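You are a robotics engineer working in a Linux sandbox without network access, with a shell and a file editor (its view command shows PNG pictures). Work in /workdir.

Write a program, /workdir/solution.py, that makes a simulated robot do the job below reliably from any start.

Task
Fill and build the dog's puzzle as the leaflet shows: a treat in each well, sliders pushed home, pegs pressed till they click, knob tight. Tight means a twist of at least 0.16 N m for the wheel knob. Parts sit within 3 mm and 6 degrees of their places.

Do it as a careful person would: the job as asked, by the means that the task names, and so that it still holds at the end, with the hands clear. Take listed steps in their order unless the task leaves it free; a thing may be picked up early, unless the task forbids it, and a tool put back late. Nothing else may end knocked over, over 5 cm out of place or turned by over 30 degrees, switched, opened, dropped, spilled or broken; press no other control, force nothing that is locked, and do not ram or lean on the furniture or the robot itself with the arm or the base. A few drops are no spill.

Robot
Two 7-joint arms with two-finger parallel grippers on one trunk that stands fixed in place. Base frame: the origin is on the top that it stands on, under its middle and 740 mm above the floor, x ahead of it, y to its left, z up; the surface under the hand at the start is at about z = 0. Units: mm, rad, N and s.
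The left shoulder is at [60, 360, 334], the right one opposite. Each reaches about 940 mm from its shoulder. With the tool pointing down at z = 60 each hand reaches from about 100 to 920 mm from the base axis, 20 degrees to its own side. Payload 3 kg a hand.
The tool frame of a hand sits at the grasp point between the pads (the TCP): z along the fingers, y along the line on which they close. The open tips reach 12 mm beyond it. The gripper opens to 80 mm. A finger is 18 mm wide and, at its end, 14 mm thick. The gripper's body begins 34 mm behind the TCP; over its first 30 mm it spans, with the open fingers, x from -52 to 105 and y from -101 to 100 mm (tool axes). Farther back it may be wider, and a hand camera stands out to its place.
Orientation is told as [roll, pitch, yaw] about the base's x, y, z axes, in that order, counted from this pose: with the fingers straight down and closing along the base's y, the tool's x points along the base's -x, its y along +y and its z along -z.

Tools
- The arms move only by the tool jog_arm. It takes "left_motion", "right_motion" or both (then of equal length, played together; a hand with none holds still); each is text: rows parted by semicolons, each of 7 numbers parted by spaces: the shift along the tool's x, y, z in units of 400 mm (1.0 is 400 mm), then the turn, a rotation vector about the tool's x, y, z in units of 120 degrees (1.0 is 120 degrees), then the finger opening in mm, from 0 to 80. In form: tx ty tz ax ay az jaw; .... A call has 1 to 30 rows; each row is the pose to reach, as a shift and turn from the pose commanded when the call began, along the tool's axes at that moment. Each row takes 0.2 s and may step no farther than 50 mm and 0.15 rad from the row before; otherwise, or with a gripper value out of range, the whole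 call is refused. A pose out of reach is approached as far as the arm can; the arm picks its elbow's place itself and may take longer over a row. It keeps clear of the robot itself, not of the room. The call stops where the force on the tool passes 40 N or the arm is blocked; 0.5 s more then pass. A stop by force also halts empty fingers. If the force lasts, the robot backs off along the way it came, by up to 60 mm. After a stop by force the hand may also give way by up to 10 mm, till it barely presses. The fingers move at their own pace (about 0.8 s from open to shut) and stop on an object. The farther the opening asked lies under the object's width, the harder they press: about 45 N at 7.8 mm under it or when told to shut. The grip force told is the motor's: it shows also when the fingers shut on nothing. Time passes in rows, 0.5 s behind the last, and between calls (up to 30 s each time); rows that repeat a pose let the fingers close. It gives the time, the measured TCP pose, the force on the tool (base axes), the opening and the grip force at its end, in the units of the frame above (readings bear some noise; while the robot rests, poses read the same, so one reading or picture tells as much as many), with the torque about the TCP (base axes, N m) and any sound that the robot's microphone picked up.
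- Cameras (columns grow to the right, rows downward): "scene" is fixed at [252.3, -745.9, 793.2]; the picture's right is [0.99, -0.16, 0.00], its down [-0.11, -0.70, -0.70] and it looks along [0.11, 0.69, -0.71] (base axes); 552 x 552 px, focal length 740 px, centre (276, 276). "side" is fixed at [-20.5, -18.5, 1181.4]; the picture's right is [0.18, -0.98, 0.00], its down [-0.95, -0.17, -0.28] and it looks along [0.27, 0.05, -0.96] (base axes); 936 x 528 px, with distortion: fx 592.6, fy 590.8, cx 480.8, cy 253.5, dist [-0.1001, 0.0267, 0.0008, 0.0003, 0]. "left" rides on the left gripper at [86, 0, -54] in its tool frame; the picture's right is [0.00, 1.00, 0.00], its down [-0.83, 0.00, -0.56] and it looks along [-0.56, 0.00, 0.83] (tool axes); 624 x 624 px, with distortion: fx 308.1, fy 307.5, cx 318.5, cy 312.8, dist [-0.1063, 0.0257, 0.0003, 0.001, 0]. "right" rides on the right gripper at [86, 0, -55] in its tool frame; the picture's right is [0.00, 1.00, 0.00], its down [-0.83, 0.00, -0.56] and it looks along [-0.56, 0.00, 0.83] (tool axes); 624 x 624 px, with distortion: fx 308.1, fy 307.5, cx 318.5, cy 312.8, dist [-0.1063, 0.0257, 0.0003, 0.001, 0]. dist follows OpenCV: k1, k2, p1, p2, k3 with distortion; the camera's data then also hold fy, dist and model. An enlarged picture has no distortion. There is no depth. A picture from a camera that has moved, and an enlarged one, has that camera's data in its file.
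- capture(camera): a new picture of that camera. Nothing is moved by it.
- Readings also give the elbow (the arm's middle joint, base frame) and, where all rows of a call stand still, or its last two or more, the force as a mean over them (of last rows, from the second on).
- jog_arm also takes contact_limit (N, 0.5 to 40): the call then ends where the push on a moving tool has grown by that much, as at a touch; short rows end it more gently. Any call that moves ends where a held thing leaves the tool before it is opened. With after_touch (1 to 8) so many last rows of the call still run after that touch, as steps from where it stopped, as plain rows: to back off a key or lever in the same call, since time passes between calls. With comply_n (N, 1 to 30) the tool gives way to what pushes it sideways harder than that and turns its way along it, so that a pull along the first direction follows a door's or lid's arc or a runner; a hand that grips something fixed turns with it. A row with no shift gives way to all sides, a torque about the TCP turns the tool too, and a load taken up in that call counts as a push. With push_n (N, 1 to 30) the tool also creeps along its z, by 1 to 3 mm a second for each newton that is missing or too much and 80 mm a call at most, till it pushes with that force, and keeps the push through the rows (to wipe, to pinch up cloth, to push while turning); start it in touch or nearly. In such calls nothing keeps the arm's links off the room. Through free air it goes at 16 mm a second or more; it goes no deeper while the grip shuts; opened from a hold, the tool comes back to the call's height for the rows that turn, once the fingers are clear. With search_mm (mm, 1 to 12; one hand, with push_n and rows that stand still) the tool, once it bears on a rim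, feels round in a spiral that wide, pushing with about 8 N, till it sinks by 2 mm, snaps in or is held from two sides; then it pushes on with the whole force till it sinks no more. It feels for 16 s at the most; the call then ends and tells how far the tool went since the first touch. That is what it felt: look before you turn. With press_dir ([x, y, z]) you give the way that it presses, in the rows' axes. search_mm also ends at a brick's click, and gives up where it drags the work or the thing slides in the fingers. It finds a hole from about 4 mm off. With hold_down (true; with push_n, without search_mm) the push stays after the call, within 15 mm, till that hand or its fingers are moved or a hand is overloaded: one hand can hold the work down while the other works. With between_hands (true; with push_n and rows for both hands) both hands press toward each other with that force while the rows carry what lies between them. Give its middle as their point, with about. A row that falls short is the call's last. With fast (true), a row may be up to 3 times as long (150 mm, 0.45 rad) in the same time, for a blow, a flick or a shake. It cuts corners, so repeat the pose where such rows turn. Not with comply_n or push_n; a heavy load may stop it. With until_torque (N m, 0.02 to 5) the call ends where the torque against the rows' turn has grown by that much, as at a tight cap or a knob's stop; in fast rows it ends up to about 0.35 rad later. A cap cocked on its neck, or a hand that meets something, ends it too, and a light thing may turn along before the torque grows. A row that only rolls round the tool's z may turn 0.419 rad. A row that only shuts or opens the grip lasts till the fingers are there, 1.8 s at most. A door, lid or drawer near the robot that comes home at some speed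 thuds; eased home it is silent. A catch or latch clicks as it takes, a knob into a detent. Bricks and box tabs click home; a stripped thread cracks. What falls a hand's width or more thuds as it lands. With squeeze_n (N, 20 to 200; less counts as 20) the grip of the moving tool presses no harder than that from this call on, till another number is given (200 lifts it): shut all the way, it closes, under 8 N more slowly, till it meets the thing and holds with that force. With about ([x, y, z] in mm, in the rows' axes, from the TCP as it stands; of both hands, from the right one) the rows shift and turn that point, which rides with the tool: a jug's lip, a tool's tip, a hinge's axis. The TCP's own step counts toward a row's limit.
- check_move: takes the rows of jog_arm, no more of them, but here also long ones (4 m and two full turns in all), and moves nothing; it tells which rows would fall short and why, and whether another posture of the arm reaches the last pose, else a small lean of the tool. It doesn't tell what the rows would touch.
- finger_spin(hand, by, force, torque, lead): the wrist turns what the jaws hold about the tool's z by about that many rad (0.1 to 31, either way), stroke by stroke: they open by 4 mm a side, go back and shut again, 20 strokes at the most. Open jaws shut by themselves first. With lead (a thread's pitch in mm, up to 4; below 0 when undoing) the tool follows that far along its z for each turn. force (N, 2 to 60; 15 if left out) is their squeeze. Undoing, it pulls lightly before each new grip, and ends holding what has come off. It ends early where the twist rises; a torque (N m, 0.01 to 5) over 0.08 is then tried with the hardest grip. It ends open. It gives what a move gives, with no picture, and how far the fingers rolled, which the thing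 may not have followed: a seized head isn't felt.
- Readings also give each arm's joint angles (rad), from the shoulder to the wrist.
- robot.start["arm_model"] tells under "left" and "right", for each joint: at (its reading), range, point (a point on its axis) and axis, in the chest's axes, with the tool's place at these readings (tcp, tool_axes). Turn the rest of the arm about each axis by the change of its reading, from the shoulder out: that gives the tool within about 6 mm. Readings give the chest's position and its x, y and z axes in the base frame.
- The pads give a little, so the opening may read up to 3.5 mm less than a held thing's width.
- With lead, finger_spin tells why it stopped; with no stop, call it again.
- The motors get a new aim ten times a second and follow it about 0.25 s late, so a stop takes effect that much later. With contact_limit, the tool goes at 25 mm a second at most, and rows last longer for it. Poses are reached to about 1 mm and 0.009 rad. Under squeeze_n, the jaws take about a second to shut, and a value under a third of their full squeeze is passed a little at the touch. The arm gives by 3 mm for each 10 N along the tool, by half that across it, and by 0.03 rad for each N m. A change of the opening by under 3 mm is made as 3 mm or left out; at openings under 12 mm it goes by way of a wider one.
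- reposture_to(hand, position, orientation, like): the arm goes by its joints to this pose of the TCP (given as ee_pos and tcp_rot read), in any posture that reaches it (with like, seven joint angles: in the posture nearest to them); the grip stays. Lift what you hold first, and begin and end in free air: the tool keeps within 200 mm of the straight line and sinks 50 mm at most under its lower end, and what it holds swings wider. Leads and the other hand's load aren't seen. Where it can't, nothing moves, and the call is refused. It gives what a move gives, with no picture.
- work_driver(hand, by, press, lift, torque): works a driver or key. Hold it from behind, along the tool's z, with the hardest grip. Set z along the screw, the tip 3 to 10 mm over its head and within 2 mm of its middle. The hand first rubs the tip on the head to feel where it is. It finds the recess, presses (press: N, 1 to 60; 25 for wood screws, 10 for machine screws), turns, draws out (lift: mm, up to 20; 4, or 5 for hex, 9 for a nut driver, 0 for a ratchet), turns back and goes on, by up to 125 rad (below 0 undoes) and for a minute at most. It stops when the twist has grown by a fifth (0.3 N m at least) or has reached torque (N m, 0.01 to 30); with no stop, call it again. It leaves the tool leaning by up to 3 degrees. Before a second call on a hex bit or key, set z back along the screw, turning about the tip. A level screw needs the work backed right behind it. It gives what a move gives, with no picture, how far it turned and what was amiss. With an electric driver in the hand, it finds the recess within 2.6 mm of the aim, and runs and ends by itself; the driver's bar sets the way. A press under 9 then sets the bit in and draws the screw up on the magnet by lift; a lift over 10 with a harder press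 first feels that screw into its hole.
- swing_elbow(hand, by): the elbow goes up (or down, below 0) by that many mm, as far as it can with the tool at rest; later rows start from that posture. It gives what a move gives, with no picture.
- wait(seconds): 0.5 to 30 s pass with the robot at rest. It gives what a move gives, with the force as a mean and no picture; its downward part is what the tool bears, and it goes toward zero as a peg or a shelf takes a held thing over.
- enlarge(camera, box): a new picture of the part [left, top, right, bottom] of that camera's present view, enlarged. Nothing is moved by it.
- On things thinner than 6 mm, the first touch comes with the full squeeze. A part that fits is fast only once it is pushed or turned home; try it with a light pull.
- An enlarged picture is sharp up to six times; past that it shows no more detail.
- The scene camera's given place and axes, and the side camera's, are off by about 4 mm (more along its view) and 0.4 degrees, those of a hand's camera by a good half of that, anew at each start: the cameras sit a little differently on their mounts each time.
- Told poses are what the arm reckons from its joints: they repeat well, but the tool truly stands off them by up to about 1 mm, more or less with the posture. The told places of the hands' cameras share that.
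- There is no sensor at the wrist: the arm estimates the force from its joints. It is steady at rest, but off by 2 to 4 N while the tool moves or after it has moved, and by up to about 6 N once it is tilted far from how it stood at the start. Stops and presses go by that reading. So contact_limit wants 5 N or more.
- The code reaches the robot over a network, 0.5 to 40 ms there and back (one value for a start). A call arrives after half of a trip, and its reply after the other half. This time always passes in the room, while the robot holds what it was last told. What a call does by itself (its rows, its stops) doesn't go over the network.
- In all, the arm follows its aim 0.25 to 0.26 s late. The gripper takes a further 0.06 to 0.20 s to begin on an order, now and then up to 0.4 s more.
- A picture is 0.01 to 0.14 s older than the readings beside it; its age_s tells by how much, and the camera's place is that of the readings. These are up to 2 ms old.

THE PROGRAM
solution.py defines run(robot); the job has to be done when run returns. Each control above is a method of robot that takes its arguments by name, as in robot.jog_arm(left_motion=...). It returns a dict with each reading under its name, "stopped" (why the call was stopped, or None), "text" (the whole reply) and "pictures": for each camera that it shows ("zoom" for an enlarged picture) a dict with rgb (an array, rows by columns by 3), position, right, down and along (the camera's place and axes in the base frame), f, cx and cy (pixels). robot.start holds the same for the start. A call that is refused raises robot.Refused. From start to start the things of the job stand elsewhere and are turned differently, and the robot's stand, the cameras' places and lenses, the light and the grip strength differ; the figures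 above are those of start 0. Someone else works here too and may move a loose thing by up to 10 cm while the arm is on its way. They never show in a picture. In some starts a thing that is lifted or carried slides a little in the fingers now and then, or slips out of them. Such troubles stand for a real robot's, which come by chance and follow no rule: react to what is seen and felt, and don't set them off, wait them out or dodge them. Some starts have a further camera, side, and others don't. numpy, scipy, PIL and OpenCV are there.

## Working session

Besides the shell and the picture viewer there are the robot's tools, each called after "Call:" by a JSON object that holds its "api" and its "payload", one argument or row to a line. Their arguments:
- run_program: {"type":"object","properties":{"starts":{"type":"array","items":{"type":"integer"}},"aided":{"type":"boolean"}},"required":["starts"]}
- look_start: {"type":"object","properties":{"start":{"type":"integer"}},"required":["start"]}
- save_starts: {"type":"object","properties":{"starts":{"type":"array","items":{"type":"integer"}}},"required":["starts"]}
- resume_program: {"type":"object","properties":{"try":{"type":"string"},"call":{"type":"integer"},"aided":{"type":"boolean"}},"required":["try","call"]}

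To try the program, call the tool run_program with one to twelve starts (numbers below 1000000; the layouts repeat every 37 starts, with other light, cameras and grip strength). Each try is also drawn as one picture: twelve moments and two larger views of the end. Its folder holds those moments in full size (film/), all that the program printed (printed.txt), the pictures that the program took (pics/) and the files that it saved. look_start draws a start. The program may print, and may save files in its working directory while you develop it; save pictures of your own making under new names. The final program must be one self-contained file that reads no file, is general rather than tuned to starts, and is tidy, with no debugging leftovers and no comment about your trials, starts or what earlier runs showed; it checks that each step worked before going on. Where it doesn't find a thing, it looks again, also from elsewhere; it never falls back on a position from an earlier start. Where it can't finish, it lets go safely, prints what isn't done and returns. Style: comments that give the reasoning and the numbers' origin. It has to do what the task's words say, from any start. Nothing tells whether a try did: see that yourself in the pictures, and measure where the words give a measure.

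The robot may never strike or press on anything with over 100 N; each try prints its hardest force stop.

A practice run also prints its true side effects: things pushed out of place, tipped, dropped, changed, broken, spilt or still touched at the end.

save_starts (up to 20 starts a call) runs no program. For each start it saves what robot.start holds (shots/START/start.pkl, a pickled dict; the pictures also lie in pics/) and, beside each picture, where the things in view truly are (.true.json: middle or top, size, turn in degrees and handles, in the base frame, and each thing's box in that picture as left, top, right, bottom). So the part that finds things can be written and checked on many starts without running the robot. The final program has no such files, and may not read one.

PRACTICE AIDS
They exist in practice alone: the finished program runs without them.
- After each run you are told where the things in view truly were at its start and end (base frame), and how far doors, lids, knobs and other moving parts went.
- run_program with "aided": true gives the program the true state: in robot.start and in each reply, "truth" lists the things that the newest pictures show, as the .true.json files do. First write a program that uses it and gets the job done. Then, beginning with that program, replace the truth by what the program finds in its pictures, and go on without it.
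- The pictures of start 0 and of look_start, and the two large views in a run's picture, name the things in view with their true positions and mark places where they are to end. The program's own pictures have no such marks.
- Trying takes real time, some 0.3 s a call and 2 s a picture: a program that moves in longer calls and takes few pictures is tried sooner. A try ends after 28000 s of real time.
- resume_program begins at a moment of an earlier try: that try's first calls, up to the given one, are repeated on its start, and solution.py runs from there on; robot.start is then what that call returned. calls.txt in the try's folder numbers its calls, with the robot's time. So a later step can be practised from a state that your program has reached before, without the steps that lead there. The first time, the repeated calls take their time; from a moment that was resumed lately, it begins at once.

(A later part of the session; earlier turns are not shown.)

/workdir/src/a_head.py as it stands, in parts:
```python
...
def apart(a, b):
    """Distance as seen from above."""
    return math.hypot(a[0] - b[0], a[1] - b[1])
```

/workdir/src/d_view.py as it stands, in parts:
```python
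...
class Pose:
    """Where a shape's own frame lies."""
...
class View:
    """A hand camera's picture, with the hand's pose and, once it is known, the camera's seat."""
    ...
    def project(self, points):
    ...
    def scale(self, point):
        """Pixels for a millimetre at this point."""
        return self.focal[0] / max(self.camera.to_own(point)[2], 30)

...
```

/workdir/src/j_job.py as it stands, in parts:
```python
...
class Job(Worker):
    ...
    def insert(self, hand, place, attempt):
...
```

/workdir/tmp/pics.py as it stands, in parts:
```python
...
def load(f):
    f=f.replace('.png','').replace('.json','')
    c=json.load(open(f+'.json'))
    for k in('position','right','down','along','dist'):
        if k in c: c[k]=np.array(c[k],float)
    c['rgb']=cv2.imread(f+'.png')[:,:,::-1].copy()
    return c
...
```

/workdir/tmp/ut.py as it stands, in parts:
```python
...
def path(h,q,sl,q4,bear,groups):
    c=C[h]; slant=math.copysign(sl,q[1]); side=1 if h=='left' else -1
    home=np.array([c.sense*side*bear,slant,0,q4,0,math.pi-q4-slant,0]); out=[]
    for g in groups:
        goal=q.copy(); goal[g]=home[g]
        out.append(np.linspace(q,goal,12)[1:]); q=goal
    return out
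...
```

View /workdir/tmp/end.png

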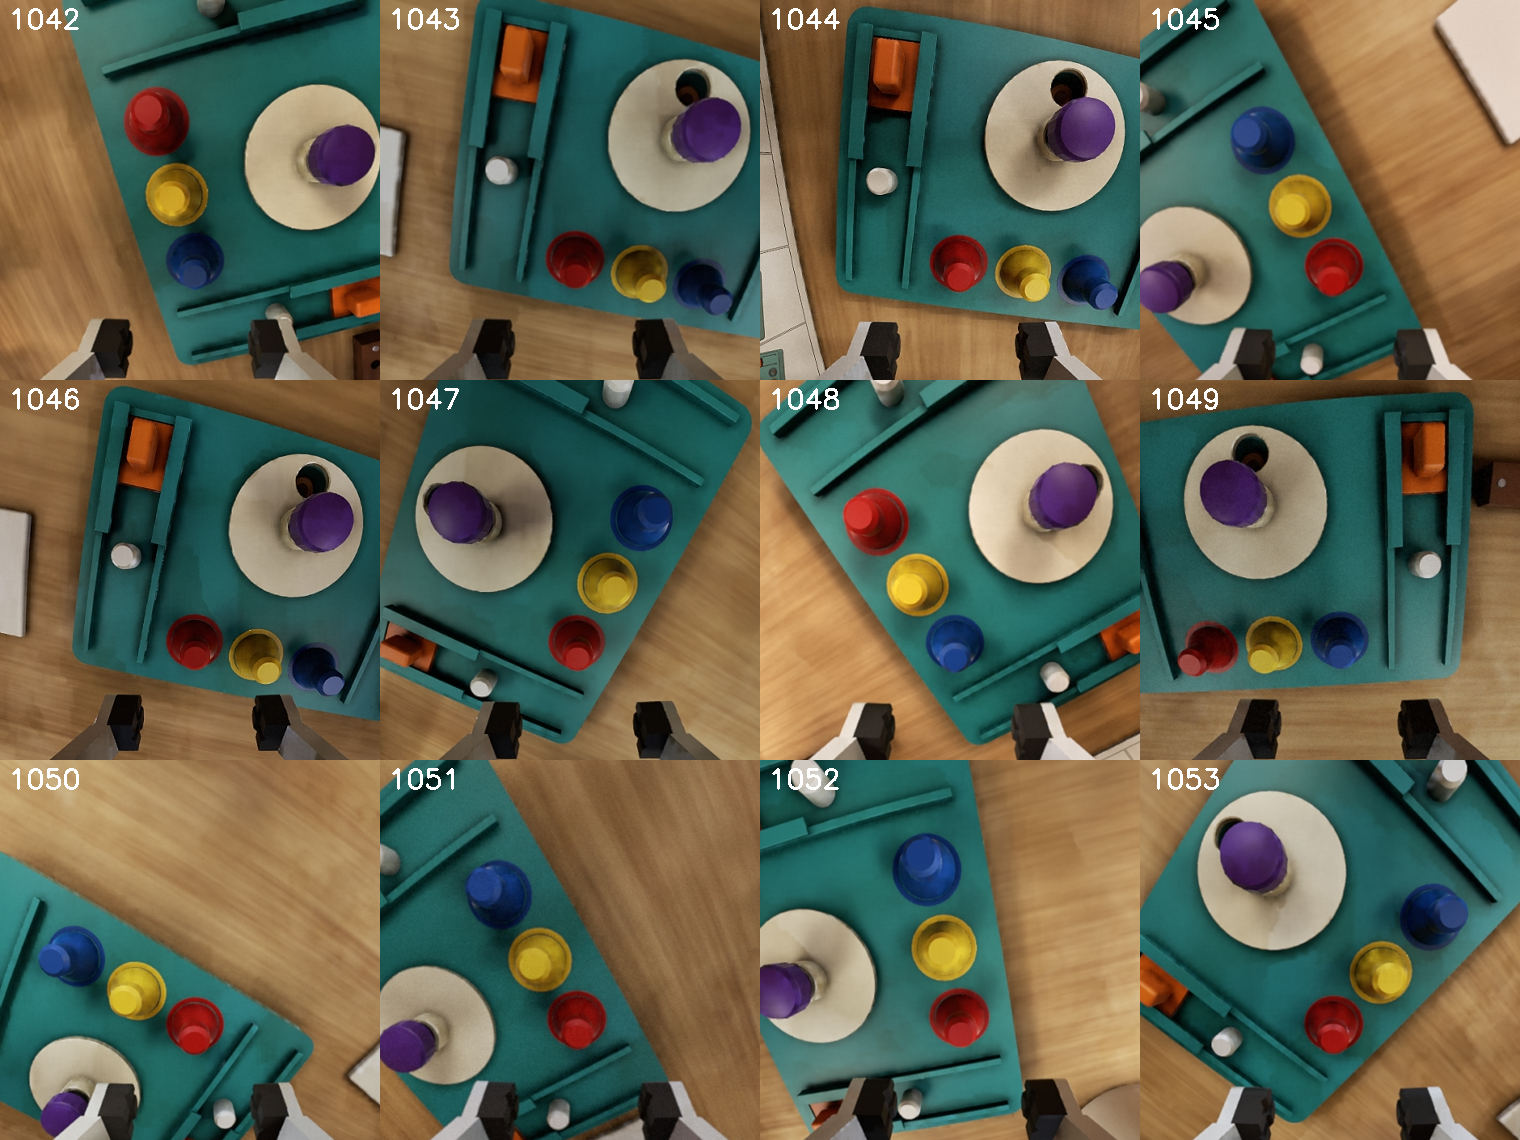

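View /workdir/tmp/v.png

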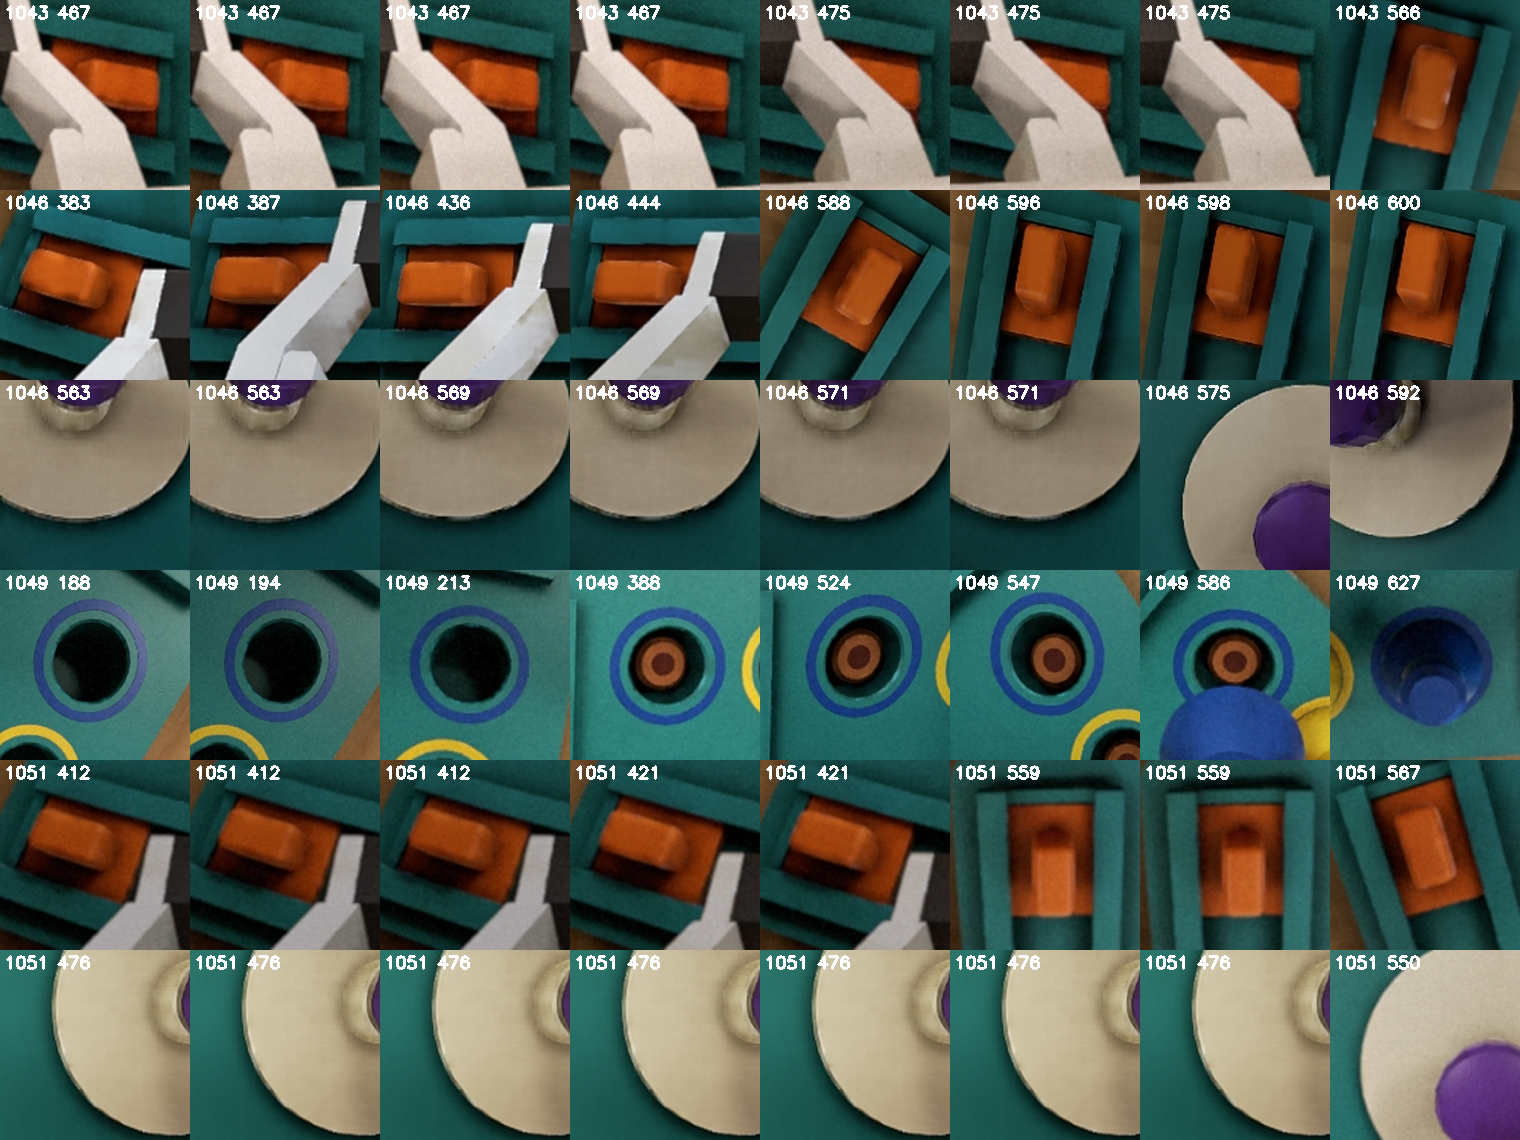

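```bash
cd /workdir && cat tmp/well2.py && cmp solution.py tmp/solution_clean_1425.py && echo same && ls && ls -d */ | head -30
```

```text
import sys,glob,json,os,math,numpy as np,cv2
sys.path.insert(0,'/workdir'); import solution as S
C=np.array([[0,1,0],[-0.829,0,-0.559],[-0.559,0,0.829]]).T
rows=[]
for st,xy in ((1043,(451,-139)),(1046,(454,76)),(1046,(421,-70)),(1049,(356,-204)),(1051,(438,-13)),(1051,(403,-158))):
    d=f'runs/055_start{st}'
    P=sorted(glob.glob(d+'/pics/*_left.png')+glob.glob(d+'/pics/*_right.png'),key=lambda p:int(os.path.basename(p).split('_')[0]))
    good=[]
    for p in P:
        j=json.load(open(p[:-4]+'.json')); pos=np.array(j['position'])
        if S.apart(pos,xy)>0.45*(pos[2]-30) or pos[2]>300: continue
        j['rgb']=cv2.imread(p)[...,::-1].copy()
        A=np.array([j[k] for k in('right','down','along')]).T@C.T
        v=S.View(j,S.Pose(pos-A@[86,0,-54],A),30)
        q=np.array([*xy,28.]); u=v.project(q); r=int(38*v.scale(q))
        if min(u)<r or max(u)>623-r: continue
        im=cv2.resize(j['rgb'][int(u[1])-r:int(u[1])+r,int(u[0])-r:int(u[0])+r,::-1],(190,190),interpolation=cv2.INTER_CUBIC)
        cv2.putText(im,f"{st} {os.path.basename(p).split('_')[0]}",(4,18),0,0.55,(255,255,255),2); good.append(im)
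    pick=[good[k] for k in np.linspace(0,len(good)-1,8).astype(int)]
    rows.append(np.hstack(pick))
cv2.imwrite('tmp/v.png',np.vstack(rows))
same
__pycache__
dev
pics
runs
shots
solution.py
src
src_bak_0030
src_bak_0345
src_bak_1130
src_bak_1320
start0
tmp
__pycache__/
dev/
pics/
runs/
shots/
src/
src_bak_0030/
src_bak_0345/
src_bak_1130/
src_bak_1320/
start0/
tmp/
```

```bash
cd /workdir && cat > tmp/well3.py <<'EOF'
import sys,glob,json,os,math,numpy as np,cv2
sys.path.insert(0,'/workdir'); import solution as S
C=np.array([[0,1,0],[-0.829,0,-0.559],[-0.559,0,0.829]]).T
rows=[]
for st,xy in ((1043,(451,-139)),(1046,(454,76)),(1046,(421,-70)),(1051,(438,-13)),(1051,(403,-158))):
    d=f'runs/055_start{st}'
    P=sorted(glob.glob(d+'/pics/*_left.png')+glob.glob(d+'/pics/*_right.png'),key=lambda p:int(os.path.basename(p).split('_')[0]))
    good=[]
    for p in P:
        n=int(os.path.basename(p).split('_')[0])
        if n>260: continue
        j=json.load(open(p[:-4]+'.json')); pos=np.array(j['position'])
        if S.apart(pos,xy)>0.9*(pos[2]-30) or pos[2]>320: continue
        j['rgb']=cv2.imread(p)[...,::-1].copy()
        A=np.array([j[k] for k in('right','down','along')]).T@C.T
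        v=S.View(j,S.Pose(pos-A@[86,0,-54],A),30)
        q=np.array([*xy,28.]); u=v.project(q); r=int(30*v.scale(q))
        if min(u)<r or max(u)>623-r: continue
        im=cv2.resize(j['rgb'][int(u[1])-r:int(u[1])+r,int(u[0])-r:int(u[0])+r,::-1],(160,160),interpolation=cv2.INTER_CUBIC)
        cv2.putText(im,f"{st} {n}",(4,18),0,0.55,(255,255,255),2); good.append(im)
    print(st,xy,len(good))
    pick=[good[k] for k in np.linspace(0,len(good)-1,10).astype(int)]
    rows.append(np.hstack(pick))
cv2.imwrite('tmp/v.png',np.vstack(rows))
EOF
python3 tmp/well3.py
```

```text
1043 (451, -139) 7
1046 (454, 76) 9
1046 (421, -70) 12
1051 (438, -13) 5
1051 (403, -158) 14
```

View /workdir/tmp/v.png

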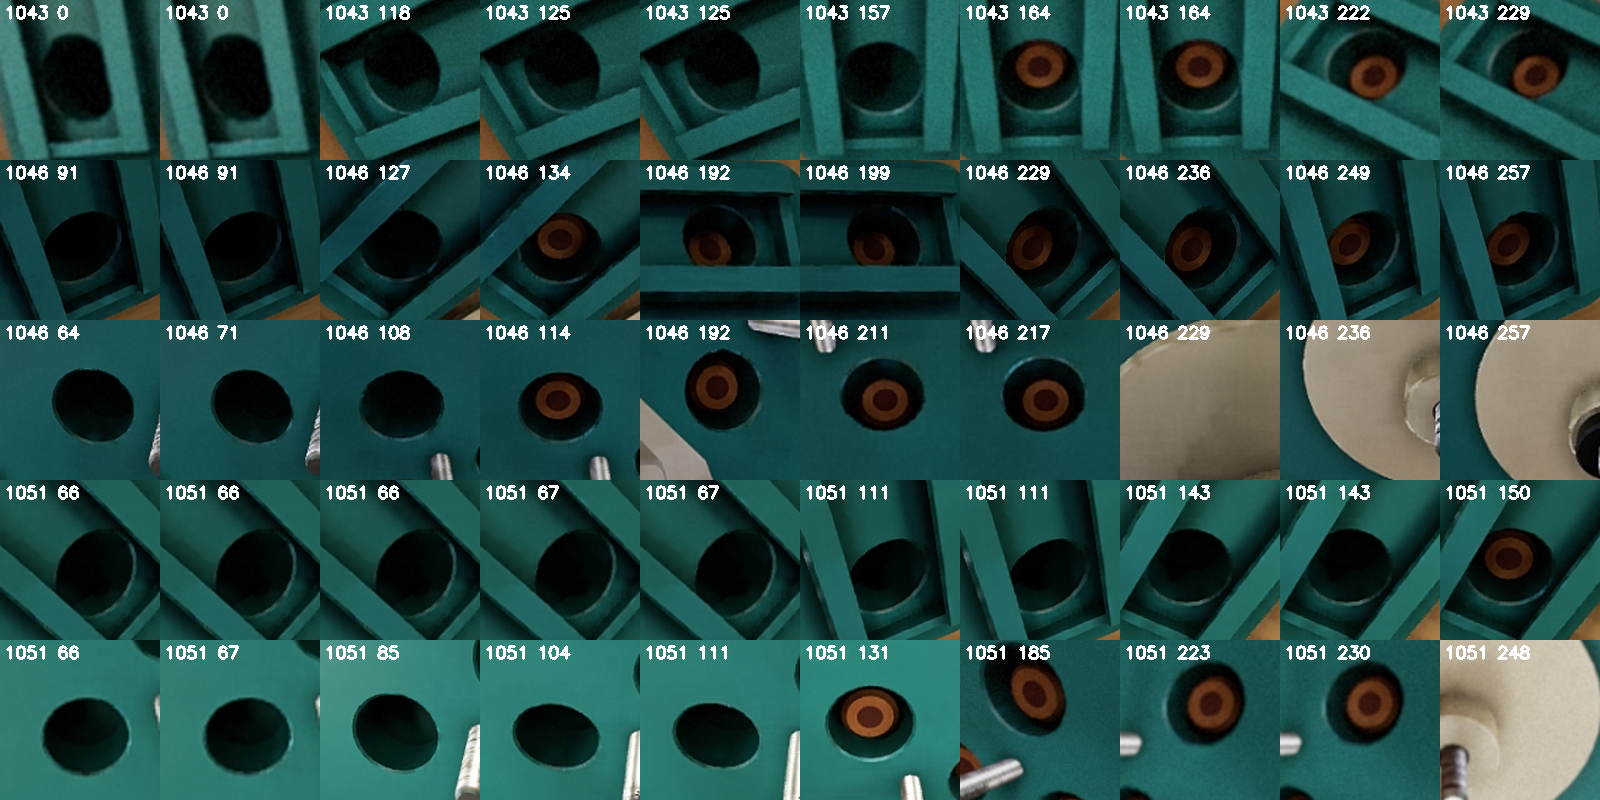

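```bash
cd /workdir && for d in runs/055_start*; do echo "== $d"; cat $d/printed.txt | cut -c1-200; done; grep -nE "open\(|truth|imwrite|pickle|np\.load|np\.save" solution.py | head; wc -l solution.py
```

```text
== runs/055_start1042
wheel: the wheel stays 38.9 mm above its seat
The puzzle is filled and built.
== runs/055_start1043
The puzzle is filled and built.
== runs/055_start1044
treat 1: the fingers stopped at 0 mm, not on the treat
The puzzle is filled and built.
== runs/055_start1045
The puzzle is filled and built.
== runs/055_start1046
first peg: the peg can't be put there as it is held
The puzzle is filled and built.
== runs/055_start1047
The puzzle is filled and built.
== runs/055_start1048
treat 7: the treat stays 1.3 mm above its seat
The puzzle is filled and built.
== runs/055_start1049
The puzzle is filled and built.
== runs/055_start1050
treat 6: the fingers stopped at 0 mm, not on the treat
The puzzle is filled and built.
== runs/055_start1051
treat 1: the fingers stopped at 0 mm, not on the treat
The puzzle is filled and built.
== runs/055_start1052
first slider: the left hand was stopped on its way: out of reach
The puzzle is filled and built.
== runs/055_start1053
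first slider: the slider stays 8.2 mm above its seat
first slider: the slider stays 14.1 mm above its seat
first slider: the slider stays 13.7 mm above its seat
The puzzle is filled and built.
2630 solution.py
```

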